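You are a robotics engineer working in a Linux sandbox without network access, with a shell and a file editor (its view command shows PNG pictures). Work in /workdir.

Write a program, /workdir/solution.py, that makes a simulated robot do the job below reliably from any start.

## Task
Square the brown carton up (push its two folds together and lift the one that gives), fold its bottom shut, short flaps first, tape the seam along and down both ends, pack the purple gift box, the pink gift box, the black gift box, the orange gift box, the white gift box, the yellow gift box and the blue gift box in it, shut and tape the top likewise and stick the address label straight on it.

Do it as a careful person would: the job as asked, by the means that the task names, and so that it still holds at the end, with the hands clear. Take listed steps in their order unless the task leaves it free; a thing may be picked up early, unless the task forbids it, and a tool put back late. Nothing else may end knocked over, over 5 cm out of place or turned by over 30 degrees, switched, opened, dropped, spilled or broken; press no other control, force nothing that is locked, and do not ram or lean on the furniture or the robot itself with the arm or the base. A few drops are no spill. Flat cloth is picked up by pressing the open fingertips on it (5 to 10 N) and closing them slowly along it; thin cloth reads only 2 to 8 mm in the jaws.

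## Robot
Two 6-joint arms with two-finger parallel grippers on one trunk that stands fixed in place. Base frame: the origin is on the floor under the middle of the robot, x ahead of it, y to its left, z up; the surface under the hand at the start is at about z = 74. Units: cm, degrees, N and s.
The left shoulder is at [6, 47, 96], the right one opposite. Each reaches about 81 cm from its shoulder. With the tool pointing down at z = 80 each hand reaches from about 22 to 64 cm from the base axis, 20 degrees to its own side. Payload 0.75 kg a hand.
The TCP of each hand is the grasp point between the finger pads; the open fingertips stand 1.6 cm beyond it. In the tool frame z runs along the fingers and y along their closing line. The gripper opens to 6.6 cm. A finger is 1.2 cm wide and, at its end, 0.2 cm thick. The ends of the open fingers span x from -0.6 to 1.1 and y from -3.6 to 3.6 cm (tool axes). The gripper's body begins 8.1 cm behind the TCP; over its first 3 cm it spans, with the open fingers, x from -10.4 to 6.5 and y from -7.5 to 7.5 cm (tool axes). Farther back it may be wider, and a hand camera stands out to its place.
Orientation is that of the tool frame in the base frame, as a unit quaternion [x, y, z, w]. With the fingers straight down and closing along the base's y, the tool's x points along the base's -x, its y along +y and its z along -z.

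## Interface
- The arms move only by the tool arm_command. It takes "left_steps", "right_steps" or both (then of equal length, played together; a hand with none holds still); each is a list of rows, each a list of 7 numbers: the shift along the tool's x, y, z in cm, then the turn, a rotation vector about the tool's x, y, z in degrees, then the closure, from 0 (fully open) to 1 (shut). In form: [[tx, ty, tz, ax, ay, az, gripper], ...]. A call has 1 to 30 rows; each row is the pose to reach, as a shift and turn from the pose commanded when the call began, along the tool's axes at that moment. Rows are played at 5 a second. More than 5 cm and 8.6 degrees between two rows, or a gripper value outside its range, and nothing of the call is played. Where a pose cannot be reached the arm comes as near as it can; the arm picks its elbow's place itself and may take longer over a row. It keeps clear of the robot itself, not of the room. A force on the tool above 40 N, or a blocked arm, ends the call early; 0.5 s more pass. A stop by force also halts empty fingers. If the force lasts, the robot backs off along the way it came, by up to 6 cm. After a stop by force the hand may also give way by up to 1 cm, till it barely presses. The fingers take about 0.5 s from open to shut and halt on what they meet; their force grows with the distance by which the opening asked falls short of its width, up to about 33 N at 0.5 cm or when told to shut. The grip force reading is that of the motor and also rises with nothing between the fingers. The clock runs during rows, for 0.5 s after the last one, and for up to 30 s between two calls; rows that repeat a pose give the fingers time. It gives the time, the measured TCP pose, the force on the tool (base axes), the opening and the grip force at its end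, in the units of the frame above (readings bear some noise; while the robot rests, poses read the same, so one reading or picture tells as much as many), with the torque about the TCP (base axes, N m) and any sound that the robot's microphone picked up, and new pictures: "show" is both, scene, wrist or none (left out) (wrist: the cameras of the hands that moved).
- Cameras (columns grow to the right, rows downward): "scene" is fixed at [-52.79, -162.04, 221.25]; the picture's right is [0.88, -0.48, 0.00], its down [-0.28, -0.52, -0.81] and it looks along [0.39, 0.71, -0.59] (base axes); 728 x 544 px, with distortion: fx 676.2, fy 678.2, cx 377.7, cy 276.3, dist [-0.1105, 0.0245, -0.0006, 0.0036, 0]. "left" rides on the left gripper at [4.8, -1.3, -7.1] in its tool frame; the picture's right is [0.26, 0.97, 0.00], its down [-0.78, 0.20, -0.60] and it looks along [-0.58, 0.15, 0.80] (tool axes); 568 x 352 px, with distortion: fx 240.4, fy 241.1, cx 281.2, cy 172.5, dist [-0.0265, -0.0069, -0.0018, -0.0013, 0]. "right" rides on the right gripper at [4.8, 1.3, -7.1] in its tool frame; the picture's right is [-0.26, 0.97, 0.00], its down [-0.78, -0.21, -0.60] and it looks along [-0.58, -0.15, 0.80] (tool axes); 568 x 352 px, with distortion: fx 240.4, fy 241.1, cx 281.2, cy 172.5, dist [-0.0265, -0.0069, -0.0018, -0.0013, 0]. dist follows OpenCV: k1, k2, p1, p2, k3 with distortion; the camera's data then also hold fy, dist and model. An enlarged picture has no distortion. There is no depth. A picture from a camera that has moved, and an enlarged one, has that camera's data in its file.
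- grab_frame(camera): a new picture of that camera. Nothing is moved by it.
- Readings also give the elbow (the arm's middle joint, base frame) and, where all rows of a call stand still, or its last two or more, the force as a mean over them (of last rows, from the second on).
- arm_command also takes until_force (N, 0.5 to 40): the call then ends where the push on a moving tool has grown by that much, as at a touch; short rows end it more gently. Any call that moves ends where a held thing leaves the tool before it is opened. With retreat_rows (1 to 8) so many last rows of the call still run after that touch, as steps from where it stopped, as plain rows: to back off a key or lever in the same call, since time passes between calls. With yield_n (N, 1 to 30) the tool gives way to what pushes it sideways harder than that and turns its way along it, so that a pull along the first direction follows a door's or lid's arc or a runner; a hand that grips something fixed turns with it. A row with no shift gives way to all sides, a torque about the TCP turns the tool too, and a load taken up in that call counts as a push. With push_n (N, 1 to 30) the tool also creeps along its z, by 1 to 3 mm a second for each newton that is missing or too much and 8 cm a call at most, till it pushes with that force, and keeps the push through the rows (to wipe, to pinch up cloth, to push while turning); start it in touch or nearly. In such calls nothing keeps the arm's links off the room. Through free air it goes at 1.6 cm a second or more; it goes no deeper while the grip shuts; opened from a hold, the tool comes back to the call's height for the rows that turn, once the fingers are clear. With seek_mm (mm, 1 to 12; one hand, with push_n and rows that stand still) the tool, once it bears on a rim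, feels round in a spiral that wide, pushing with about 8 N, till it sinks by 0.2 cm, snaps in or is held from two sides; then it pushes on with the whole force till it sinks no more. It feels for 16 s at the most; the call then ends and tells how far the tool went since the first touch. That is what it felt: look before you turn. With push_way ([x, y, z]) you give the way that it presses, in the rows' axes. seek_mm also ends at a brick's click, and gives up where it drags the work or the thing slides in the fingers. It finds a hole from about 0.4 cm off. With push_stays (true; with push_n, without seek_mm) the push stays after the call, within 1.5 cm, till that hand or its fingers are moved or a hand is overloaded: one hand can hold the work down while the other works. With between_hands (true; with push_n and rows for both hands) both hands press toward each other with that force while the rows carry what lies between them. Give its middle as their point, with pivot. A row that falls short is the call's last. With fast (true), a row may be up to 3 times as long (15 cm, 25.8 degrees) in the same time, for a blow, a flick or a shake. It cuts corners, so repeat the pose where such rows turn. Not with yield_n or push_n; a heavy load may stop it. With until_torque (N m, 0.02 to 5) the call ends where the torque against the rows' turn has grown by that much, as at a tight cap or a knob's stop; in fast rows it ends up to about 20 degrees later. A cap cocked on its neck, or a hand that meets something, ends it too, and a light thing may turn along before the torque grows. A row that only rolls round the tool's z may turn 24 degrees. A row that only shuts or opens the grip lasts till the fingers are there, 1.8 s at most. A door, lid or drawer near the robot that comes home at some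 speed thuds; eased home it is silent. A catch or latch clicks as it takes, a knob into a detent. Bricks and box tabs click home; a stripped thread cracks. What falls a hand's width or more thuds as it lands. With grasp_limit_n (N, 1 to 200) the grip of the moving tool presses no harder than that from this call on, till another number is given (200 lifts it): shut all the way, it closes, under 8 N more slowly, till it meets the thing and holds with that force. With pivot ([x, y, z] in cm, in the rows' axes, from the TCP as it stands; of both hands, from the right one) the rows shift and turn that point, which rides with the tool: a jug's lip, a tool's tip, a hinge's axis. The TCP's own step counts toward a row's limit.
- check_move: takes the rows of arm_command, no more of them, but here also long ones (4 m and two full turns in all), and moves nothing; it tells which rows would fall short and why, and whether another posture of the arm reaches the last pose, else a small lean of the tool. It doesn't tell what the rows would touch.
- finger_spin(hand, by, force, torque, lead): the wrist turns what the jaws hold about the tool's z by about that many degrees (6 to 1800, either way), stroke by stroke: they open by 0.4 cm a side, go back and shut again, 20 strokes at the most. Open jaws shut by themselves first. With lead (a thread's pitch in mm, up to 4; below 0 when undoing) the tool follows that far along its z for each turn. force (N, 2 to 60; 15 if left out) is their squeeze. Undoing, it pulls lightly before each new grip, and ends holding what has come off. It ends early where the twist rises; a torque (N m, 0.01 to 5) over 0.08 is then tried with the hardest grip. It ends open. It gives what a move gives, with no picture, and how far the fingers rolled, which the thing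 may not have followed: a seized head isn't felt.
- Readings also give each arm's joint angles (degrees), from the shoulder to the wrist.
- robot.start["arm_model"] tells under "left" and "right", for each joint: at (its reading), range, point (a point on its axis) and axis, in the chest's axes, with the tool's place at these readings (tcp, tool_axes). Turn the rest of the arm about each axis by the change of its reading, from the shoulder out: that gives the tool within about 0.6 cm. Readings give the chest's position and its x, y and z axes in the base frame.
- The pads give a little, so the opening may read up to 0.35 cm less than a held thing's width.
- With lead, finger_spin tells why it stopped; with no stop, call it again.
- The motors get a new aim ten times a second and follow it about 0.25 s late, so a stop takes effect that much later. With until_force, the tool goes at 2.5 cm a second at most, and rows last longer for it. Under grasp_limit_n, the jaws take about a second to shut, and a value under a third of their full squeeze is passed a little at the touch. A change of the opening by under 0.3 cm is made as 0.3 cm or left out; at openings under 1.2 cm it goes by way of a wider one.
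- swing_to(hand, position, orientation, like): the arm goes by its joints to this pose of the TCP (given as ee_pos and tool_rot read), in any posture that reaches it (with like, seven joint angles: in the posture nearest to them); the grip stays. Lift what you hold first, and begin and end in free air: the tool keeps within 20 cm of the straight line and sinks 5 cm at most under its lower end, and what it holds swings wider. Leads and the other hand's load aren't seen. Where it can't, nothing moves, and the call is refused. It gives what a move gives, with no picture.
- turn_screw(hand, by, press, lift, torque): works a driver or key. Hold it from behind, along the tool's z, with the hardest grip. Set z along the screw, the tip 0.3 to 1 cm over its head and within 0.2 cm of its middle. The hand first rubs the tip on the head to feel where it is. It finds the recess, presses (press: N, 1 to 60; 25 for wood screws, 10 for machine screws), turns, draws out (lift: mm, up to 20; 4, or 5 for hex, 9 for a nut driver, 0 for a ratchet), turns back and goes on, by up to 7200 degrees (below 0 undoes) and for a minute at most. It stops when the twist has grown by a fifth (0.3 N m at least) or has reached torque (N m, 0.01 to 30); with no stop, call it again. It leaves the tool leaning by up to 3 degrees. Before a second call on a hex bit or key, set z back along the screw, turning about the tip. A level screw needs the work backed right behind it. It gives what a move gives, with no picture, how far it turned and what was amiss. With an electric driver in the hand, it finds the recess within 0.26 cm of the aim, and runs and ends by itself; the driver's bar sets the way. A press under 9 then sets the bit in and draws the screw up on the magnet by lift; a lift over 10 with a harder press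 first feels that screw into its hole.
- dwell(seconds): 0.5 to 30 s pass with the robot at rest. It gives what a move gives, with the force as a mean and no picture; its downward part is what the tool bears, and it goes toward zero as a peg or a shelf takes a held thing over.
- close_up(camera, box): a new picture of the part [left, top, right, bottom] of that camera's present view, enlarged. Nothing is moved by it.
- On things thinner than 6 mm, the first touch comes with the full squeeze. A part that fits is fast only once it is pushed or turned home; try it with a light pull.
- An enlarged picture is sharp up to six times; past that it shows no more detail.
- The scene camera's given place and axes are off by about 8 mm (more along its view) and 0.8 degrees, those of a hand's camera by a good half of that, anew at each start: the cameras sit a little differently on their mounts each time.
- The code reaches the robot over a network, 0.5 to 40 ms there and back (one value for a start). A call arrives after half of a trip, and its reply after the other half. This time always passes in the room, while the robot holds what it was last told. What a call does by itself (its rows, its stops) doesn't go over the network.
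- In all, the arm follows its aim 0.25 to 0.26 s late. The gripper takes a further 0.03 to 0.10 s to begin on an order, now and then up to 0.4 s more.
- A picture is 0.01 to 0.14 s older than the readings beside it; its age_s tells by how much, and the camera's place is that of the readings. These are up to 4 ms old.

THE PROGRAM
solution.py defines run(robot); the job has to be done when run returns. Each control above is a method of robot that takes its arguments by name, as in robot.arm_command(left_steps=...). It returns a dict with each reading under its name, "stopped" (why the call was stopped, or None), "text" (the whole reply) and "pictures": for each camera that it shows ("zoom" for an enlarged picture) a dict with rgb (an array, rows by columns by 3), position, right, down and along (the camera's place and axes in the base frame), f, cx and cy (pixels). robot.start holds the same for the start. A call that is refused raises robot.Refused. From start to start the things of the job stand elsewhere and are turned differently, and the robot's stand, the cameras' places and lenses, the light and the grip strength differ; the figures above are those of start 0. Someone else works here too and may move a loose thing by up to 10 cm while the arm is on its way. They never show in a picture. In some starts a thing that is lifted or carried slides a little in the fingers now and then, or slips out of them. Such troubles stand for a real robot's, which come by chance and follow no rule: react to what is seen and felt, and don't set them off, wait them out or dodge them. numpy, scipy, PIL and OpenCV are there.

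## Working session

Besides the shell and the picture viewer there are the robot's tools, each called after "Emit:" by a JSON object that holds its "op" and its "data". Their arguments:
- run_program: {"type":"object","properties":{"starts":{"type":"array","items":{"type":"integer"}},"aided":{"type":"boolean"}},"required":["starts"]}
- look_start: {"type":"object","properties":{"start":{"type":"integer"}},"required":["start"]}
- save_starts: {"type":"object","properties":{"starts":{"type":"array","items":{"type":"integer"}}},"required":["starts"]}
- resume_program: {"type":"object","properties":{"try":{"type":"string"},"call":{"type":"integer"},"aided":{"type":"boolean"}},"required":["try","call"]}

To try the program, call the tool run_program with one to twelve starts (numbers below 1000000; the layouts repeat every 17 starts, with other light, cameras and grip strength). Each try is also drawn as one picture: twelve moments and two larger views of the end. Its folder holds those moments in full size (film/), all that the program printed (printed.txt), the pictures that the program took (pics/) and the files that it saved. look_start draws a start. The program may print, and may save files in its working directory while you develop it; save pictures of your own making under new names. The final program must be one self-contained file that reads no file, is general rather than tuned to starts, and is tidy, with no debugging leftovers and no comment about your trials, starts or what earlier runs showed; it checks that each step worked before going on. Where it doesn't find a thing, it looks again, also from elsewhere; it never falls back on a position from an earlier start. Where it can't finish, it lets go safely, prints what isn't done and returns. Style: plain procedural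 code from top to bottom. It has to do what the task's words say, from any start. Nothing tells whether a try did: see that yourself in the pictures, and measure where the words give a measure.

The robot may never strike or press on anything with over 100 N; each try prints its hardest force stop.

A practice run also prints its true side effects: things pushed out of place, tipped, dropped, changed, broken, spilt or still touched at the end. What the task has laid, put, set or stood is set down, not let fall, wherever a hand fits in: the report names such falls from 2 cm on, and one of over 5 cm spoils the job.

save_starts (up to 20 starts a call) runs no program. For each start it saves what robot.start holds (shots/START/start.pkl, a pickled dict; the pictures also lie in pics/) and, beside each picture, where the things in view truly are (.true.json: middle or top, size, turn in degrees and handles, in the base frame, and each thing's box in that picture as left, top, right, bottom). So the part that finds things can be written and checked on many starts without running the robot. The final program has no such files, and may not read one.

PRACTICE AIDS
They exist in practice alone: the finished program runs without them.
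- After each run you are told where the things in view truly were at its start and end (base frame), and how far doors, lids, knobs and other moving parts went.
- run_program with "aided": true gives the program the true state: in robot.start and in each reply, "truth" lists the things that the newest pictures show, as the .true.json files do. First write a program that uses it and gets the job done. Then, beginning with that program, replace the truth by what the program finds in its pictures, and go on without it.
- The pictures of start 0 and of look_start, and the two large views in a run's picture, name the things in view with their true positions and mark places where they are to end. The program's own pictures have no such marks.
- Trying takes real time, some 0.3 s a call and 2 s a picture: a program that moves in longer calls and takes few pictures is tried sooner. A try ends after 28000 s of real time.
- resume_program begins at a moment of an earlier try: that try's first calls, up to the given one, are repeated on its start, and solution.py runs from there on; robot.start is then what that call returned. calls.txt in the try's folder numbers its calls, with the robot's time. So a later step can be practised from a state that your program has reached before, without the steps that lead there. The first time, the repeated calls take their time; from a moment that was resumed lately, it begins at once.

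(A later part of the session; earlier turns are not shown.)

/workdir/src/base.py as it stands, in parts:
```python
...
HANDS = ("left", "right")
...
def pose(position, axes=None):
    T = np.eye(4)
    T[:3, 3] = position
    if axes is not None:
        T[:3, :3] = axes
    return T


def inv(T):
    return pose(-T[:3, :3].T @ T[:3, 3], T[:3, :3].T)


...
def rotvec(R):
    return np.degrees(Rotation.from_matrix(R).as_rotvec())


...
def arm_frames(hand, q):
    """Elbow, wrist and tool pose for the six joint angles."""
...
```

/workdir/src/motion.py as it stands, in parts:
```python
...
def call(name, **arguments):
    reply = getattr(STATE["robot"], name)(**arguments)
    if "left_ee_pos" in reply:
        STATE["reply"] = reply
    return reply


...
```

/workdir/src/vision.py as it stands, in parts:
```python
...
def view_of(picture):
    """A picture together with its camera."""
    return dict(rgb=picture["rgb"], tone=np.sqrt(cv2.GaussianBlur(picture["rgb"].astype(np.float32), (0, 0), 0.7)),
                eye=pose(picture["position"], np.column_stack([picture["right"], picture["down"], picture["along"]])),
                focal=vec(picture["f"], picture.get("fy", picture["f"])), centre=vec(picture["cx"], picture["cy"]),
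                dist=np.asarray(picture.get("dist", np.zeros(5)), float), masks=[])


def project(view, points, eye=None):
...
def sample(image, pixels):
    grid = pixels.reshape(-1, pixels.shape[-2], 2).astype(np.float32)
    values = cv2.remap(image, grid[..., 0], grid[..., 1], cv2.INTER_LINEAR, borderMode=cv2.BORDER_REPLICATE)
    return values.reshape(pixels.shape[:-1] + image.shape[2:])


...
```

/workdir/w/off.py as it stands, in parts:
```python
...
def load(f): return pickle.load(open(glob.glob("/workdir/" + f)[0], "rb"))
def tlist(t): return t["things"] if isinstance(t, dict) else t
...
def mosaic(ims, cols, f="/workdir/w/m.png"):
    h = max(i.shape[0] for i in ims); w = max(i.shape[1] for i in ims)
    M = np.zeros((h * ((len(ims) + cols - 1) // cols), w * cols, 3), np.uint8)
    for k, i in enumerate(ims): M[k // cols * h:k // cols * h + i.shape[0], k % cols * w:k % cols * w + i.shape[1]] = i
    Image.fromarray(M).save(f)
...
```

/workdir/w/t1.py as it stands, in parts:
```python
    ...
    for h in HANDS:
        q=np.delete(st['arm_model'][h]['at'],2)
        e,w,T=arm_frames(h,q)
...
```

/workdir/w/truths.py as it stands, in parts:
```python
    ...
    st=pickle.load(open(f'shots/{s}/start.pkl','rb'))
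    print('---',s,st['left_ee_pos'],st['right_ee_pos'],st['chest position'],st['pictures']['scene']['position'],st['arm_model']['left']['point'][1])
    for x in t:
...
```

```bash
cd /workdir && cat src/vision.py src/shapes.py w/off.py w/t14.py w/mos.py; cat shots/3/pics/*scene*.true.json | python3 -c "
import json,sys
d=json.load(sys.stdin)
d=d['things'] if isinstance(d,dict) else d
for t in d: print(t)"
```

```text
# ---------------------------------------------------------------- pictures and solids

def view_of(picture):
    """A picture together with its camera."""
    return dict(rgb=picture["rgb"], tone=np.sqrt(cv2.GaussianBlur(picture["rgb"].astype(np.float32), (0, 0), 0.7)),
                eye=pose(picture["position"], np.column_stack([picture["right"], picture["down"], picture["along"]])),
                focal=vec(picture["f"], picture.get("fy", picture["f"])), centre=vec(picture["cx"], picture["cy"]),
                dist=np.asarray(picture.get("dist", np.zeros(5)), float), masks=[])


def project(view, points, eye=None):
    local = apply(inv(view["eye"] if eye is None else eye), np.atleast_2d(points))
    x, y = np.clip(local[:, :2] / np.maximum(local[:, 2:], 0.1), -1.7, 1.7).T
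    k1, k2, p1, p2, k3 = view["dist"]
    r2 = x * x + y * y
    gain = 1 + r2 * (k1 + r2 * (k2 + r2 * k3))
    bent = np.column_stack([x * gain + 2 * p1 * x * y + p2 * (r2 + 2 * x * x), y * gain + p1 * (r2 + 2 * y * y) + 2 * p2 * x * y])
    return bent * view["focal"] + view["centre"]


def in_picture(view, points, border=3):
    local, pixels = apply(inv(view["eye"]), np.atleast_2d(points)), project(view, points)
    size = vec(*view["rgb"].shape[1::-1])
    return ((local[:, 2] > 1) & (np.abs(local[:, :2]) < local[:, 2:] * size / view["focal"] * 1.5 + np.abs(view["centre"] - size / 2)
                                 / view["focal"] * local[:, 2:]).all(1) & (pixels > border).all(1) & (pixels < size - 1 - border).all(1))


def on_level(view, pixels, height):
    """Where the rays through these pixels meet a level plane."""
    matrix = np.array([[view["focal"][0], 0, view["centre"][0]], [0, view["focal"][1], view["centre"][1]], [0, 0, 1]])
    flat = cv2.undistortPoints(np.asarray(pixels, float).reshape(-1, 1, 2), matrix, view["dist"])[:, 0]
    rays = np.column_stack([flat, np.ones(len(flat))]) @ view["eye"][:3, :3].T
    return view["eye"][:3, 3] + rays * (height - view["eye"][2, 3]) / rays[:, 2:]


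def sample(image, pixels):
    grid = pixels.reshape(-1, pixels.shape[-2], 2).astype(np.float32)
    values = cv2.remap(image, grid[..., 0], grid[..., 1], cv2.INTER_LINEAR, borderMode=cv2.BORDER_REPLICATE)
    return values.reshape(pixels.shape[:-1] + image.shape[2:])


def prism(T, outline, low, high):
    """A convex solid: the corners of its lower and upper face, anticlockwise. Over eight corners a face, it counts as round."""
    outline = np.asarray(outline, float)
    return np.array([apply(T, np.column_stack([outline, np.full(len(outline), z)])) for z in (low, high)])


def block(T, low, high):
    return prism(T, [(low[0], low[1]), (high[0], low[1]), (high[0], high[1]), (low[0], high[1])], low[2], high[2])


def drum(T, centre, radius, low, high, corners=32):
    angles = np.linspace(0, 2 * np.pi, corners, endpoint=False)
    return prism(T, np.column_stack([np.cos(angles), np.sin(angles)]) * radius + centre[:2], low, high)


def faces_of(solid):
    """Outward normals and offsets: the sides, then the lower and the upper face."""
    low, high = solid
    cap = np.cross(low[1] - low[0], low[2] - low[1])
    normals = np.vstack([np.cross(np.roll(low, -1, 0) - low, high - low), -cap, cap])
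    normals /= np.linalg.norm(normals, axis=1)[:, None]
    return normals, (normals * np.vstack([low, low[0], high[0]])).sum(1)


def hidden(points, eye, solids, skin=0.06):
    """Which points lie behind these solids."""
    out = np.zeros(len(points), bool)
    for solid in solids:
        normals, offsets = faces_of(solid)
        start, rate = normals @ eye - offsets + skin, (points - eye) @ normals.T
        cross = -start / np.where(np.abs(rate) < 1e-9, 1e-9, rate)
        enter = np.where(rate < 0, cross, 0).max(1)
        out |= np.maximum(enter, 0) < np.where(rate >= 0, cross, 1).min(1).clip(max=1)
    return out


def edge_marks(solids, view, spacing, others=()):
    """Marks along the edges that show: the two corners (counted through all solids) that each lies between, and how far along."""
    eye, marks, first = view["eye"][:3, 3], [], 0
    for solid in solids:
        normals, offsets = faces_of(solid)
        seen, k = normals @ eye > offsets, solid.shape[1]
        for i in range(k):
            j = (i + 1) % k
            for a, b, shows in ((i, j, seen[i] or seen[k]), (k + i, k + j, seen[i] or seen[k + 1]),
                                (j, k + j, seen[i] != seen[j] if k > 8 else seen[i] or seen[j])):
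                if shows:
                    marks.append((first + a, first + b))
        first += 2 * k
    corners, pairs = corners_of(solids), np.array(marks)
    lengths = np.linalg.norm(project(view, corners[pairs[:, 0]]) - project(view, corners[pairs[:, 1]]), axis=1)
    counts = np.clip(np.round(lengths / spacing), lengths > spacing / 4, 40).astype(int)
    pairs, shares = np.repeat(pairs, counts, 0), np.concatenate([(np.arange(n) + 0.5) / max(n, 1) for n in counts])
    points = marked(corners, (pairs, shares))
    keep = in_picture(view, points)
    keep[keep] = ~hidden(points[keep], eye, list(solids) + list(others) + view["masks"])
    return pairs[keep], shares[keep]


def corners_of(solids):
    return np.concatenate([solid.reshape(-1, 3) for solid in solids])


def marked(corners, marks, further=0.0):
    pairs, shares = marks
    return corners[pairs[:, 0]] + (shares[:, None] + further) * (corners[pairs[:, 1]] - corners[pairs[:, 0]])


def edge_profiles(view, corners, marks, reach):
    """For each mark its pixel, the edge's normal there, and the colour contrast at steps along that normal."""
    pixels = project(view, marked(corners, marks))
    along = project(view, marked(corners, marks, 0.01)) - pixels
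    along /= np.maximum(np.linalg.norm(along, axis=1), 1e-9)[:, None]
    normals, steps = along[:, ::-1] * (1, -1), np.arange(-reach - 1, reach + 1.01, 0.5)
    lines = pixels[:, None] + normals[:, None] * steps[None, :, None]
    tones = sum(sample(view["tone"], lines + along[:, None] * k) for k in (-1.5, 0, 1.5)) / 3
    return pixels, normals, steps[1:-1], np.linalg.norm(tones[:, 2:] - tones[:, :-2], axis=2)


def match_edges(view, corners, marks, reach):
    """For each mark the nearest strong edge in the picture: a pixel on it, its normal and how much it counts."""
    pixels, normals, steps, contrast = edge_profiles(view, corners, marks, reach)
    peaks = (contrast[:, 1:-1] >= contrast[:, 2:]) & (contrast[:, 1:-1] >= contrast[:, :-2])
    merit = peaks * np.sqrt(contrast[:, 1:-1]) * np.exp(-0.7 * (steps[1:-1] / reach) ** 2)
    best, rows = merit.argmax(1) + 1, np.arange(len(pixels))
    before, peak, after = (contrast[rows, best + k] for k in (-1, 0, 1))
    shift = steps[best] + np.clip(0.25 * (before - after) / np.minimum(before - 2 * peak + after, -1e-6), -0.5, 0.5)
    return pixels + normals * shift[:, None], normals, np.clip((peak - 0.12) / 0.4, 0, 1) * (merit.max(1) > 0)


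def fit_edges(views, model, start, spread, reaches=(8, 5, 3, 2), spacing=7, others=()):
    """Moves the numbers of a model till its edges lie on those in the views. `model` gives the solids and the cameras' poses.
    Returns the numbers, their standard errors and the share of the marks that found an edge."""
    x, spread = np.array(start, float), np.asarray(spread, float)
    for reach in reaches:
        (solids, eyes), found = model(x), []
        for k, (view, eye) in enumerate(zip(views, eyes)):
            view = dict(view, eye=eye)
            marks = edge_marks(solids, view, spacing, others)
            if len(marks[1]):
                found.append((k, marks, *match_edges(view, corners_of(solids), marks, reach)))
        if not found:
            return x, spread, 0.0

        def misses(numbers):
            solids, eyes = model(numbers)
            corners = corners_of(solids)
            return np.concatenate([((project(views[k], marked(corners, marks), eyes[k]) - pixels) * normals).sum(1)
                                   for k, marks, pixels, normals, _ in found])

        miss, trust = misses(x), np.concatenate([item[4] for item in found])
        slopes = np.column_stack([(misses(x + 0.01 * step) - miss) / 0.01 for step in np.diag(spread)])
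        change = np.zeros(len(x))
        for width in np.geomspace(reach, max(0.6, reach / 5), 6):
            weights = trust / (1 + ((miss + slopes @ change) / width) ** 2) ** 2 / 4
            stiffness = slopes.T @ (slopes * weights[:, None]) + np.eye(len(x))
            change = -np.linalg.solve(stiffness, slopes.T @ (weights * miss) + (x - start) / spread)
        x = x + change * spread
    share = np.mean((np.abs(miss + slopes @ change) < 1) & (trust > 0.3))
    return x, np.sqrt(np.diag(np.linalg.inv(stiffness))) * spread, share


def nudge(numbers):
    """The pose of a shift and a rotation vector."""
    return pose(numbers[:3], from_rotvec(numbers[3:6]))


def flat_pose(x, y, yaw, z=TABLE):
    return pose((x, y, z), rot_z(yaw))


# ---------------------------------------------------------------- the things

GIFT = vec(5.0, 5.0, 3.8)
ROLLER, ROLL, HANDLE = vec(14.15, -5.1, 0.0), vec(3.67, 0.92, 0.0), vec(-8.9, -1.72, 0.0)


def gift_solid(T):
    return block(T, GIFT * (-0.5, -0.5, 0), GIFT * (0.5, 0.5, 1))


def gun_solids(T):
    """The tape gun about its middle: x from the handle to the roller, z along the roll's axis, away from the side plate."""
    angles = np.radians(np.arange(16) // 4 * 90 + np.tile((10, 35, 55, 80), 4))
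    ring = np.column_stack([np.cos(angles), np.sin(angles)])
    handle = prism(T @ pose(HANDLE, np.roll(np.eye(3), 1, 0)), 0.7 * ring + np.sign(ring) * (0.45, 0.9), -6.35, 6.35)
    plate = prism(T, [(-3.8, -3.1), (9.6, -4.55), (9.6, -1.5), (3.7, 2.6), (-3.8, 2.25)], -2.9, -2.65)
    return [handle, drum(T, ROLL, 5.4, -2.4, 2.4), drum(T, ROLL, 3.78, 2.3, 2.42), drum(T, ROLLER, 1.2, -2.6, 2.6, 16), plate]
import sys, pickle, glob, json
for f in ("base", "motion", "vision", "shapes"): exec(open("/workdir/src/%s.py" % f).read())
from PIL import Image
np.set_printoptions(precision=2, suppress=True, linewidth=200)
def load(f): return pickle.load(open(glob.glob("/workdir/" + f)[0], "rb"))
def tlist(t): return t["things"] if isinstance(t, dict) else t
def overlay(view, solids, scale=2, box=None, colour=(0, 255, 0), others=(), im=None):
    if im is None: im = cv2.resize(view["rgb"], None, fx=scale, fy=scale, interpolation=cv2.INTER_CUBIC)
    for p in project(view, marked(corners_of(solids), edge_marks(solids, view, 5 / scale * 2, others))):
        cv2.circle(im, tuple(np.round((p + 0.5) * scale - 0.5).astype(int).tolist()), 1, colour, -1)
    if box is not None: im = im[int(box[1] * scale):int(box[3] * scale), int(box[0] * scale):int(box[2] * scale)]
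    return im
def mosaic(ims, cols, f="/workdir/w/m.png"):
    h = max(i.shape[0] for i in ims); w = max(i.shape[1] for i in ims)
    M = np.zeros((h * ((len(ims) + cols - 1) // cols), w * cols, 3), np.uint8)
    for k, i in enumerate(ims): M[k // cols * h:k // cols * h + i.shape[0], k % cols * w:k % cols * w + i.shape[1]] = i
    Image.fromarray(M).save(f)
def true_scene(start):
    """Correction (in the base frame) of the scene camera at this start, from the true gift boxes."""
    st = load("shots/%d/start.pkl" % start); v = view_of(st["pictures"]["scene"])
    T = json.load(open("/workdir/shots/%d/pics/000_scene.true.json" % start))["things"]
    S = [gift_solid(flat_pose(*t["centre"][:2], t["yaw"])) for t in T if "gift" in t["name"]]
    x, e, s = fit_edges([v], lambda x: (S, [v["eye"] @ nudge(x)]), np.zeros(6), [1, 1, 1.5, 1, 1, 1], (14, 10, 7, 5, 3, 2, 2), 3)
    print("scene", x, e, s)
    return v["eye"] @ nudge(x) @ inv(v["eye"])
exec(open("/workdir/w/off.py").read())
D = true_scene(14)
ims = []
def K_of(x): return pose(x[:3], rot_y(x[3]) @ np.diag([-1.0, 1.0, -1.0]) @ from_rotvec([x[4], 0, x[5]])) @ pose((7.5, 1.72, 0))
for f in ("043_*/r111", "044_*/r117", "045_*/r131"):
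    p = load("runs/%s.pkl" % f); v = view_of(p); T = p["tools"]["right"]
    best = None
    for d in (110, 120, 130, 140):
      for z in (-0.5, 0.7):
        x, e, s = fit_edges([v], lambda x: (gun_solids(T @ K_of(x)), [v["eye"]]), [0, 0, z, d, 0, 0], [1, .3, 1, 10, 2, 2], (24, 16, 10, 6, 4, 3, 2))
        if best is None or s > best[2]: best = x, e, s
    x, e, s = best; print(f, x, e, s, "roller in tool", apply(K_of(x), ROLLER), "centre", K_of(x)[:3, 3])
    ims.append(overlay(v, gun_solids(T @ K_of(x)), 1.25))
for f in ("045_*/z130",):
    p = load("runs/%s.pkl" % f); v = view_of(p); T = p["tools"]["right"]; v["eye"] = D @ v["eye"]
    ims.append(overlay(v, gun_solids(T @ K_of(x)), 0.9))
mosaic(ims, 2)
print("truth - read", vec(30.4, 2.6, 112.6) - (T @ K_of(x))[:3, 3])
G = T @ K_of(x)
y, e, s = fit_edges([v], lambda y: (gun_solids(pose(G[:3, 3] + y[:3], from_rotvec(y[3:]) @ G[:3, :3]))[1:4], [v["eye"]]), np.r_[vec(30.4, 2.6, 112.6) - G[:3, 3], 0, 0, 0], [.1, .1, .1, 2, 2, 2], (30, 20, 12, 6, 4, 3), others=gun_solids(G)[4:])
G2 = pose(G[:3, 3] + y[:3], from_rotvec(y[3:]) @ G[:3, :3]); print(y, e, s, apply(G2, ROLLER) - apply(G, ROLLER), apply(inv(T), apply(G2, ROLLER)), (inv(T) @ G2).round(3).tolist())
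mosaic([overlay(v, gun_solids(G2), 0.8)], 1)
import sys
from PIL import Image, ImageDraw
args=sys.argv[1:]
cols=int(args[0]); scale=float(args[1]); files=args[2:]
ims=[Image.open(f).convert('RGB') for f in files]
w=max(i.size[0] for i in ims); h=max(i.size[1] for i in ims)
w,h=int(w*scale),int(h*scale)
rows=(len(ims)+cols-1)//cols
M=Image.new('RGB',(w*cols,h*rows))
for j,(i,f) in enumerate(zip(ims,files)):
    i=i.resize((int(i.size[0]*scale),int(i.size[1]*scale)),Image.LANCZOS)
    ImageDraw.Draw(i).text((3,3),f.split('/')[-1][:-4],fill=(0,255,0))
    M.paste(i,((j%cols)*w,(j//cols)*h))
M.save('/workdir/w/m.png')
{'name': 'brown carton', 'centre': [44.7, 7.5, 74.2], 'size': [24.0, 10.1, 0.4], 'yaw': -90.0, 'tilt': 0, 'foot_top_z': [74.0, 74.3]}
{'name': 'purple gift box', 'centre': [29.1, 28.2, 75.9], 'size': [5.0, 5.0, 3.8], 'yaw': 43.0, 'tilt': 0, 'foot_top_z': [74.0, 77.8], 'box': [251, 208, 279, 233]}
{'name': 'brown carton inside', 'top': [40.2, 7.5, 82.8], 'size': [22.8, 15.8], 'yaw': -90.0}
{'name': 'pink gift box', 'centre': [43.8, 35.4, 75.9], 'size': [5.0, 5.0, 3.8], 'yaw': 57.0, 'tilt': 0, 'foot_top_z': [74.0, 77.8], 'box': [305, 194, 322, 209]}
{'name': 'black gift box', 'centre': [47.3, 26.9, 75.9], 'size': [5.0, 5.0, 3.8], 'yaw': 132.0, 'tilt': 0, 'foot_top_z': [74.0, 77.8], 'box': [323, 199, 348, 225]}
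{'name': 'orange gift box', 'centre': [38.2, 45.4, 75.9], 'size': [5.0, 5.0, 3.8], 'yaw': -161.0, 'tilt': 0, 'foot_top_z': [74.0, 77.8], 'box': [276, 175, 300, 196]}
{'name': 'white gift box', 'centre': [40.8, -47.3, 75.9], 'size': [5.0, 5.0, 3.8], 'yaw': -148.0, 'tilt': 0, 'foot_top_z': [74.0, 77.8], 'box': [394, 436, 440, 488]}
{'name': 'yellow gift box', 'centre': [50.3, -52.8, 75.9], 'size': [5.0, 5.0, 3.8], 'yaw': 74.0, 'tilt': 0, 'foot_top_z': [74.0, 77.8], 'box': [467, 453, 509, 496]}
{'name': 'blue gift box', 'centre': [66.9, -32.2, 75.9], 'size': [5.0, 5.0, 3.8], 'yaw': 7.0, 'tilt': 0, 'foot_top_z': [74.0, 77.8], 'box': [495, 336, 535, 375]}
{'name': 'address label', 'centre': [56.2, 31.0, 81.5], 'size': [7.6, 11.4, 0.0], 'yaw': -90.0, 'tilt': 0, 'foot_top_z': [81.4, 81.6], 'box': [338, 172, 388, 191]}
{'name': 'label feeder', 'centre': [58.8, 31.0, 77.7], 'size': [12.0, 11.8, 7.5], 'yaw': -90.0, 'tilt': 0, 'foot_top_z': [74.0, 81.5], 'box': [346, 168, 400, 217]}
{'name': 'brown carton back bottom flap', 'centre': [35.3, -9.5, 75.2], 'handles': [[31.8, -13.4, 75.2]], 'moves': 'turns', 'axis': [0.0, -1.0, 0.0], 'pivot': [39.6, -9.5, 75.2], 'now': 0.0, 'shut_open': [90.0, 0.0], 'box': [293, 275, 359, 360]}
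{'name': 'brown carton right bottom flap', 'centre': [35.7, -13.0, 74.5], 'handles': [[32.2, -10.3, 74.4]], 'moves': 'turns', 'axis': [0.0, 1.0, -0.03], 'pivot': [40.0, -13.0, 74.5], 'now': -0.0, 'shut_open': [90.0, 0.0], 'box': [318, 350, 359, 361]}
{'name': 'brown carton left wall', 'centre': [44.7, 11.0, 74.9], 'moves': 'turns', 'axis': [-1.0, 0.0, 0.0], 'pivot': [44.7, 2.5, 75.0], 'now': 2.0, 'shut_open': [90.0, 0.0], 'box': [314, 229, 370, 274]}
{'name': 'brown carton left bottom flap', 'centre': [35.7, 11.0, 74.9], 'handles': [[32.2, 8.3, 75.0]], 'moves': 'turns', 'axis': [0.0, -1.0, 0.03], 'pivot': [40.0, 11.0, 74.9], 'now': 0.0, 'shut_open': [90.0, 0.0], 'box': [281, 236, 331, 282]}
{'name': 'brown carton back wall', 'centre': [44.7, -9.5, 75.2], 'moves': 'turns', 'axis': [-1.0, 0.0, 0.0], 'pivot': [44.7, -21.5, 75.0], 'now': 178.0, 'shut_open': [90.0, 0.0], 'box': [329, 266, 411, 351]}
```

View /workdir/start0/pics/000_scene.png

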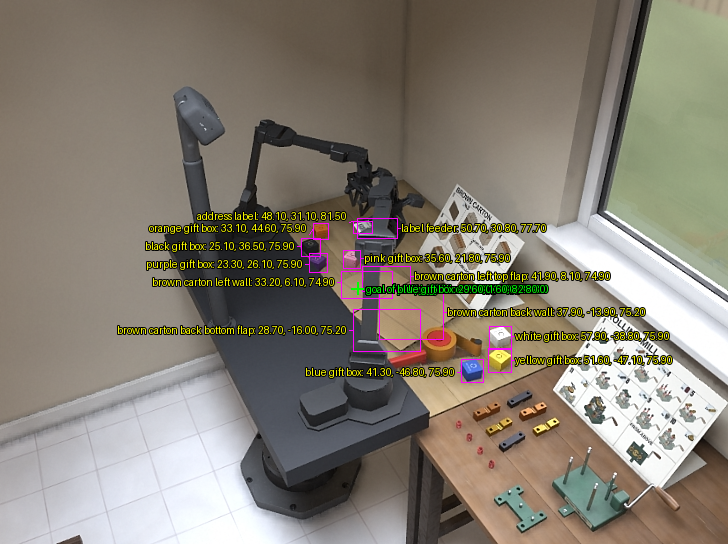

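```bash
cd /workdir && cat > w/v1.py <<'E'
exec(open("/workdir/w/off.py").read())
ims=[]
for s in range(17):
    st=load("shots/%d/start.pkl"%s); v=view_of(st["pictures"]["scene"])
    P=project(v,[(x,y,z) for x in (18,80) for y in (-58,55) for z in (74,85)])
    a,b=P.min(0).clip(0).astype(int),P.max(0).astype(int)
    im=v["rgb"][a[1]:b[1],a[0]:b[0]]
    k=min(330/im.shape[1],300/im.shape[0])
    im=cv2.resize(im,None,fx=k,fy=k,interpolation=cv2.INTER_AREA).copy()
    cv2.putText(im,str(s),(3,14),0,0.5,(0,255,0),1)
    ims.append(im)
    print(s,v["eye"][:3,3].round(),v["focal"].round(),v["rgb"].shape,st["pictures"]["left"]["rgb"].shape, round(st["pictures"]["left"]["f"]), st["left_ee_pos"],st["right_ee_pos"],st["chest position"] if "chest position" in st else None)
mosaic(ims,5)
print(st.keys()); print(st["arm_model"]["left"]); print({k:v for k,v in st["pictures"]["left"].items() if k!="rgb"})
E
python3 w/v1.py
```

```text
0 [ -53. -162.  221.] [676. 678.] (544, 728, 3) (352, 568, 3) 240 [37.3, 18.97, 98.77] [34.09, -9.57, 103.32] [0.02, 0.01, 96.0]
1 [  8. -66. 168.] [530. 531.] (544, 728, 3) (352, 568, 3) 240 [26.81, 11.24, 106.62] [37.42, -18.65, 98.28] [0.0, -0.0, 96.0]
2 [ -19. -101.  226.] [676. 678.] (544, 728, 3) (352, 568, 3) 240 [41.61, 35.96, 105.61] [28.68, -4.36, 105.61] [-0.0, 0.01, 95.99]
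3 [ 20. -85. 148.] [510. 512.] (544, 728, 3) (352, 568, 3) 240 [44.22, 25.99, 98.04] [33.46, -11.55, 102.13] [-0.01, 0.0, 95.99]
4 [ 17.  40. 173.] [458. 459.] (544, 728, 3) (352, 568, 3) 240 [34.34, 8.84, 102.79] [37.45, -18.56, 100.13] [-0.01, -0.01, 96.0]
5 [-46. -88. 231.] [676. 678.] (544, 728, 3) (352, 568, 3) 240 [33.93, 10.03, 97.79] [31.61, -15.94, 105.66] [-0.01, 0.01, 96.0]
6 [-17. -80. 142.] [535. 536.] (544, 728, 3) (352, 568, 3) 240 [32.97, 12.83, 99.84] [41.46, -23.4, 101.05] [0.0, 0.01, 95.99]
7 [-30. -79. 187.] [676. 678.] (544, 728, 3) (352, 568, 3) 240 [33.15, 12.46, 100.54] [41.66, -19.95, 97.99] [0.01, 0.01, 96.01]
8 [  7. -61. 172.] [476. 477.] (544, 728, 3) (352, 568, 3) 240 [36.64, 20.07, 100.88] [33.81, -10.52, 100.97] [0.01, 0.02, 95.99]
9 [ 14. -15. 190.] [371. 372.] (544, 728, 3) (352, 568, 3) 240 [33.52, 11.47, 105.12] [32.1, -14.93, 101.61] [0.0, 0.01, 96.01]
10 [  7. -91. 141.] [551. 552.] (544, 728, 3) (352, 568, 3) 240 [31.87, 15.48, 106.63] [41.66, -22.85, 99.28] [-0.02, -0.02, 95.99]
11 [ 23. -74. 156.] [497. 498.] (544, 728, 3) (352, 568, 3) 240 [38.09, 26.65, 105.31] [28.06, -7.36, 107.56] [-0.0, 0.0, 95.98]
12 [ -92. -148.  216.] [676. 678.] (544, 728, 3) (352, 568, 3) 240 [31.08, 17.03, 106.29] [34.14, -9.37, 101.9] [0.01, -0.01, 96.0]
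13 [ 22.  -2. 192.] [523. 524.] (544, 728, 3) (352, 568, 3) 240 [40.08, 33.21, 98.61] [34.78, -6.41, 99.0] [0.0, -0.0, 96.02]
14 [ -14. -105.  219.] [676. 678.] (544, 728, 3) (352, 568, 3) 240 [37.14, 19.21, 97.57] [32.59, -13.81, 101.47] [-0.01, 0.01, 96.0]
15 [  10. -111.  165.] [676. 678.] (544, 728, 3) (352, 568, 3) 240 [31.64, 16.04, 103.72] [28.42, -5.89, 106.42] [-0.01, -0.0, 96.0]
16 [-28. -52. 200.] [645. 646.] (544, 728, 3) (352, 568, 3) 240 [37.42, 31.27, 98.69] [28.47, -5.37, 104.16] [0.0, 0.01, 96.0]
dict_keys(['stopped', 'text', 'time_s', 'left_ee_pos', 'left_tool_rot', 'left_wrist_force', 'left_ft_torque', 'left_grip_width', 'left_grasp_force', 'left_joint angles', 'left_elbow', 'right_ee_pos', 'right_tool_rot', 'right_wrist_force', 'right_ft_torque', 'right_grip_width', 'right_grasp_force', 'right_joint angles', 'right_elbow', 'chest position', 'chest axes', 'pictures', 'arm_model'])
{'at': [26.66, 0.55, 0.0, 103.5, -0.09, 76.55, 26.59], 'range': [[-175.0, 175.0], [-104.0, 70.0], [0.0, 0.0], [2.0, 178.0], [-175.0, 175.0], [-105.0, 126.0], [-175.0, 175.0]], 'point': [[6.0, 47.0, -4.8], [6.0, 47.0, 0.0], [6.0, 47.0, 0.0], [11.58, 44.2, 29.94], [28.92, 35.49, 25.09], [37.59, 31.14, 22.66], [37.5, 31.2, 12.19]], 'axis': [[0.0, 0.0, -1.0], [0.4487, 0.8937, 0.0], [0.0, 0.0, 0.0], [0.4487, 0.8937, 0.0], [-0.867, 0.4353, 0.2427], [0.449, 0.8935, 0.0014], [0.0087, -0.006, 0.9999]], 'slides': [False, False, False, False, False, False, False], 'tcp': [37.42, 31.26, 2.69], 'tool_axes': [[-1.0, 0.0007, 0.0079], [0.0007, 1.0, 0.006], [-0.0079, 0.006, -1.0]]}
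{'position': array([ 32.61,  29.94, 105.82]), 'right': array([-0.25,  0.97,  0.01]), 'down': array([0.78, 0.2 , 0.59]), 'along': array([ 0.57,  0.16, -0.81]), 'f': 240.4, 'cx': 281.2, 'cy': 172.5, 'fy': 241.1, 'dist': array([-0.03, -0.01, -0.  , -0.  ,  0.  ]), 'model': 'radial', 'age_s': 0.017}
```

View /workdir/w/m.png

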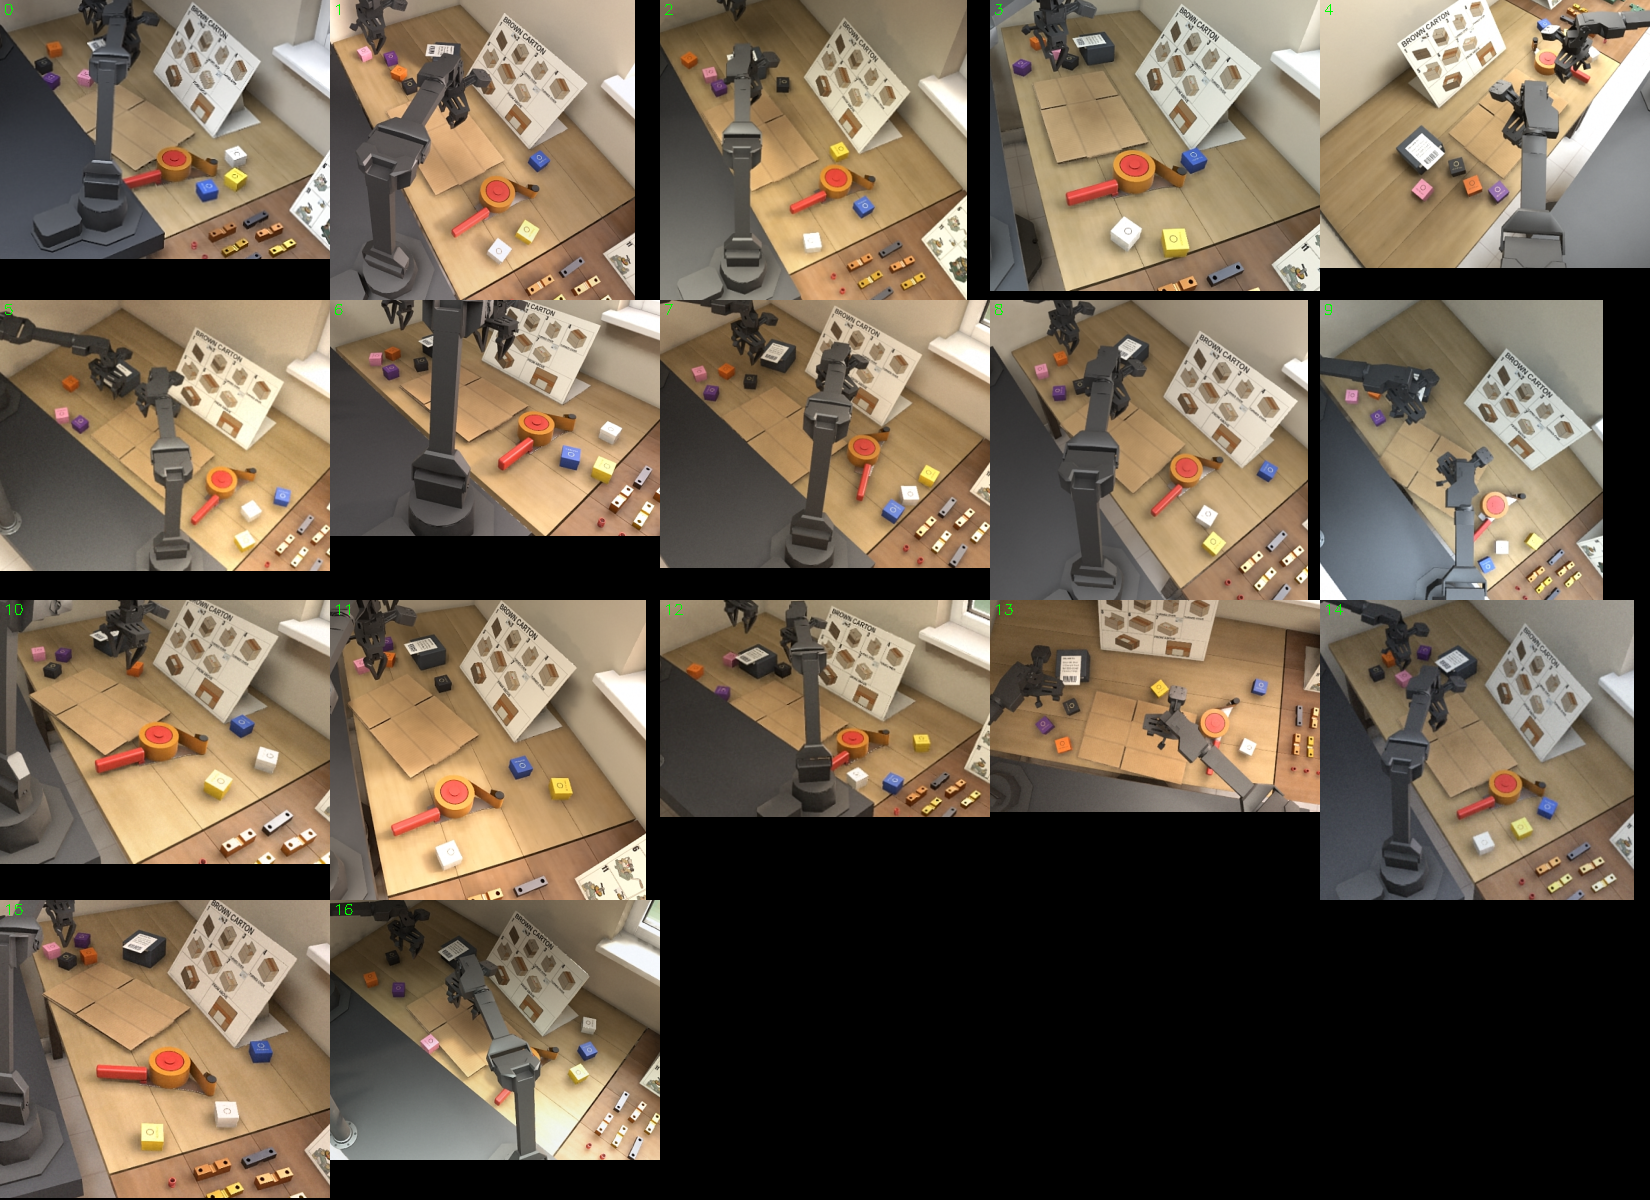

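```bash
cd /workdir && python3 w/mos.py 3 0.9 shots/3/pics/000_left.png shots/3/pics/000_right.png shots/9/pics/000_right.png shots/12/pics/000_left.png shots/16/pics/000_left.png shots/4/pics/000_right.png; cat w/e9.py | tail -75
```

```text
def run(robot):
    e = resume(robot, 19, 14); o, u, v, z = e["o"], e["u"], e["v"], e["z"]
    P = lambda a, b, c: o + a * u + b * v + c * UP
    R = lambda a, c, t=12: put((0.25, -3.3, 1.6), P(a, -1, c), tool_axes(lean(u, t), u))
    move(right=R(-30.3, 0.7), cm=0.5); move(right=R(-28.3, 0.7), cm=0.5)
    move(right=R(-24.4, 0.7), cm=0.7); show("right"); show("left")
    def arc(th):
        c = vec(-10.6 - 17 * np.cos(np.radians(th)), 0.3 + 17 * np.sin(np.radians(th)))
        d = unit(vec(13.4, 0.3) - c)
        c = c + d * np.interp(th, [2, 30, 60, 120], [3.2, 2.6, 1.6, 1.2])
        return R(c[0], c[1], np.interp(th, [20, 120], [12, 45]))
    for a0, a1 in ((2, 30), (30, 60), (60, 90), (90, 105), (105, 120)):
        move(right=[arc(a) for a in np.linspace(a0, a1, 8)[1:]]); show("right"); show("left"); angles(P(0, 0, 8), 24)
        checkpoint(o=o, u=u, v=v)
    move(right=sh("right", -u * 4 + UP * 1)); move(right=sh("right", -u * 10 + UP * 4)); angles(P(0, 0, 8), 24)
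    note(robot.dwell(seconds=10)); angles(P(0, 0, 8), 24)
    checkpoint(o=o, u=u, v=v)
    quiet()
```

View /workdir/w/m.png

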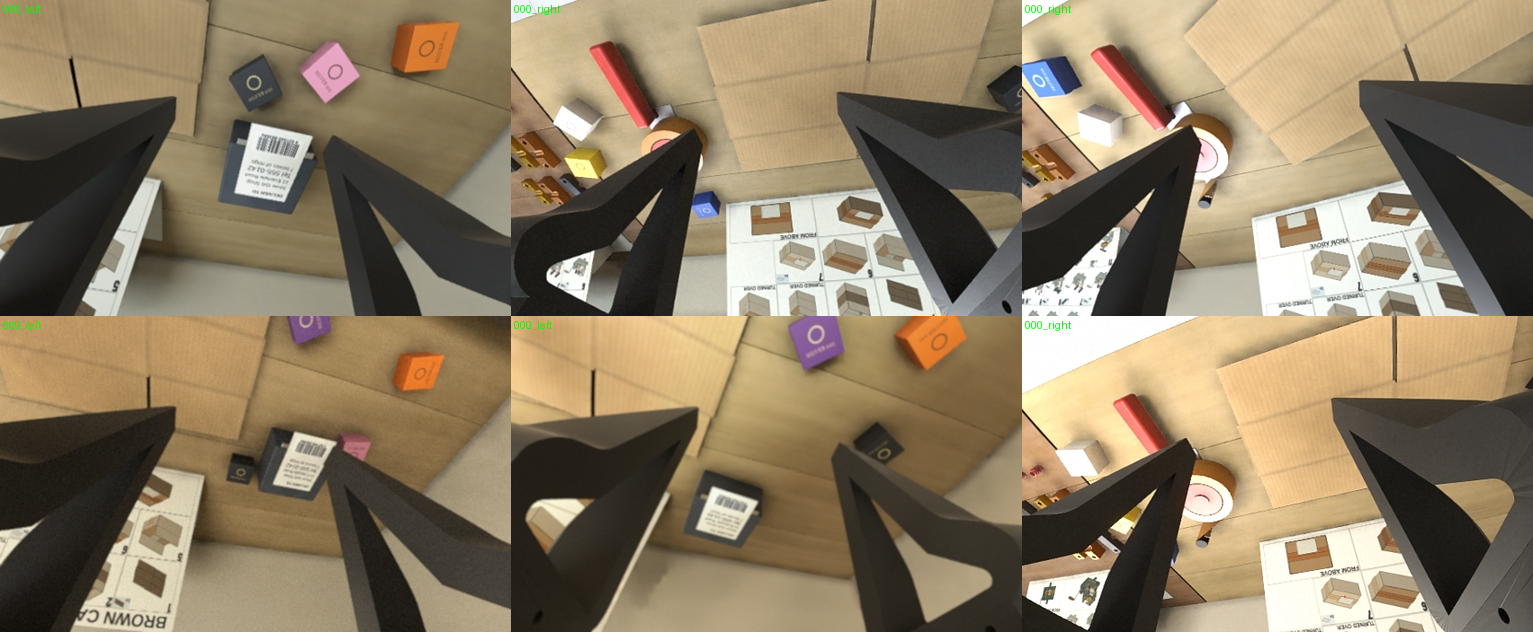

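```bash
cd /workdir
python3 - <<'E'
exec(open("/workdir/w/off.py").read())
# nominal FK against the readings
for s in (0,3,9):
    st=load("shots/%d/start.pkl"%s)
    for h in HANDS:
        q=np.delete(st[h+"_joint angles"],2); T=arm_frames(h,q)[2]
        R=pose(st[h+"_ee_pos"],Rotation.from_quat(st[h+"_tool_rot"]).as_matrix())
        print(s,h,(T[:3,3]-R[:3,3]).round(2),rotvec(T[:3,:3]@R[:3,:3].T).round(2), st[h+"_tool_rot"], st[h+"_joint angles"])
        v=view_of(st["pictures"][h]); print("   cam",(inv(R)@v["eye"])[:3].round(3).tolist())
print([ (s,load("shots/%d/start.pkl"%s)["arm_model"]["left"]["point"][1]) for s in range(17)])
print([ [t["foot_top_z"] for t in tlist(json.load(open("/workdir/shots/%d/pics/000_scene.true.json"%s))) if "gift" in t["name"]][0] for s in range(17)])
ims=[]
for s in (0,2,4,8,11,13,15,16):
    st=load("shots/%d/start.pkl"%s); v=view_of(st["pictures"]["scene"])
    g=np.stack(np.meshgrid(np.arange(95,-5,-0.4),np.arange(85,-75,-0.4),indexing="ij"),-1)
    P=np.concatenate([g,np.full(g.shape[:2]+(1,),74.0)],-1)
    im=sample(v["rgb"],project(v,P.reshape(-1,3)).reshape(g.shape)).copy()
    for x in (20,60,80): im[int((95-x)/0.4)]=(0,255,0)
    for y in (-50,-30,0,15,50): im[:,int((85-y)/0.4)]=(0,255,0)
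    ims.append(im)
mosaic(ims,4)
E
```

```text
0 left [ 0.02 -0.02 -0.05] [ 0.08 -0.   -0.12] [0.0, 1.0, 0.004, -0.004] [41.9, 13.3, 0.0, 86.5, -0.1, 80.9, 41.8]
   cam [[0.256, -0.777, -0.576, 4.887], [0.967, 0.204, 0.154, -1.263], [-0.002, -0.596, 0.803, -7.091]]
0 right [ 0.03  0.03 -0.01] [ 0.05  0.02 -0.01] [-0.001, 1.0, -0.006, -0.004] [53.1, 22.9, 0.0, 63.3, 0.0, 94.6, 53.0]
   cam [[-0.256, -0.777, -0.575, 4.675], [0.967, -0.207, -0.152, 1.233], [-0.001, -0.595, 0.804, -7.148]]
3 left [ 0.01 -0.01 -0.04] [-0.01  0.04  0.01] [0.001, 1.0, 0.003, -0.005] [28.8, 16.6, 0.0, 83.1, 0.0, 81.0, 28.7]
   cam [[0.256, -0.776, -0.577, 4.699], [0.967, 0.205, 0.153, -1.266], [-0.0, -0.597, 0.803, -7.121]]
3 right [ 0.05  0.02 -0.04] [-0.02 -0.09  0.  ] [0.0, 1.0, -0.004, -0.004] [52.2, 18.3, 0.0, 72.7, 0.0, 89.6, 52.2]
   cam [[-0.256, -0.775, -0.578, 4.987], [0.967, -0.206, -0.153, 1.313], [-0.001, -0.598, 0.802, -7.121]]
9 left [ 0.03  0.01 -0.05] [ 0.14  0.09 -0.  ] [0.0, 1.0, 0.005, -0.004] [52.2, 18.9, 0.0, 66.1, 0.0, 95.9, 52.2]
   cam [[0.258, -0.776, -0.576, 4.757], [0.966, 0.205, 0.156, -1.349], [-0.002, -0.597, 0.803, -7.126]]
9 right [-0.03  0.01 -0.07] [-0.16  0.16  0.09] [-0.001, 1.0, -0.004, -0.003] [50.9, 11.3, 0.0, 83.9, 0.0, 85.6, 50.7]
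   cam [[-0.254, -0.776, -0.576, 4.9], [0.967, -0.204, -0.152, 1.373], [0.0, -0.596, 0.803, -7.112]]
[(0, [6.0, 47.0, 0.0]), (1, [6.0, 47.0, 0.0]), (2, [6.0, 47.0, 0.0]), (3, [6.0, 47.0, 0.0]), (4, [6.0, 47.0, 0.0]), (5, [6.0, 47.0, 0.0]), (6, [6.0, 47.0, 0.0]), (7, [6.0, 47.0, 0.0]), (8, [6.0, 47.0, 0.0]), (9, [6.0, 47.0, 0.0]), (10, [6.0, 47.0, 0.0]), (11, [6.0, 47.0, 0.0]), (12, [6.0, 47.0, 0.0]), (13, [6.0, 47.0, 0.0]), (14, [6.0, 47.0, 0.0]), (15, [6.0, 47.0, 0.0]), (16, [6.0, 47.0, 0.0])]
[[74.0, 77.8], [74.0, 77.8], [74.0, 77.8], [74.0, 77.8], [74.0, 77.8], [74.0, 77.8], [74.0, 77.8], [74.0, 77.8], [74.0, 77.8], [74.0, 77.8], [74.0, 77.8], [74.0, 77.8], [74.0, 77.8], [74.0, 77.8], [74.0, 77.8], [74.0, 77.8], [74.0, 77.8]]
```

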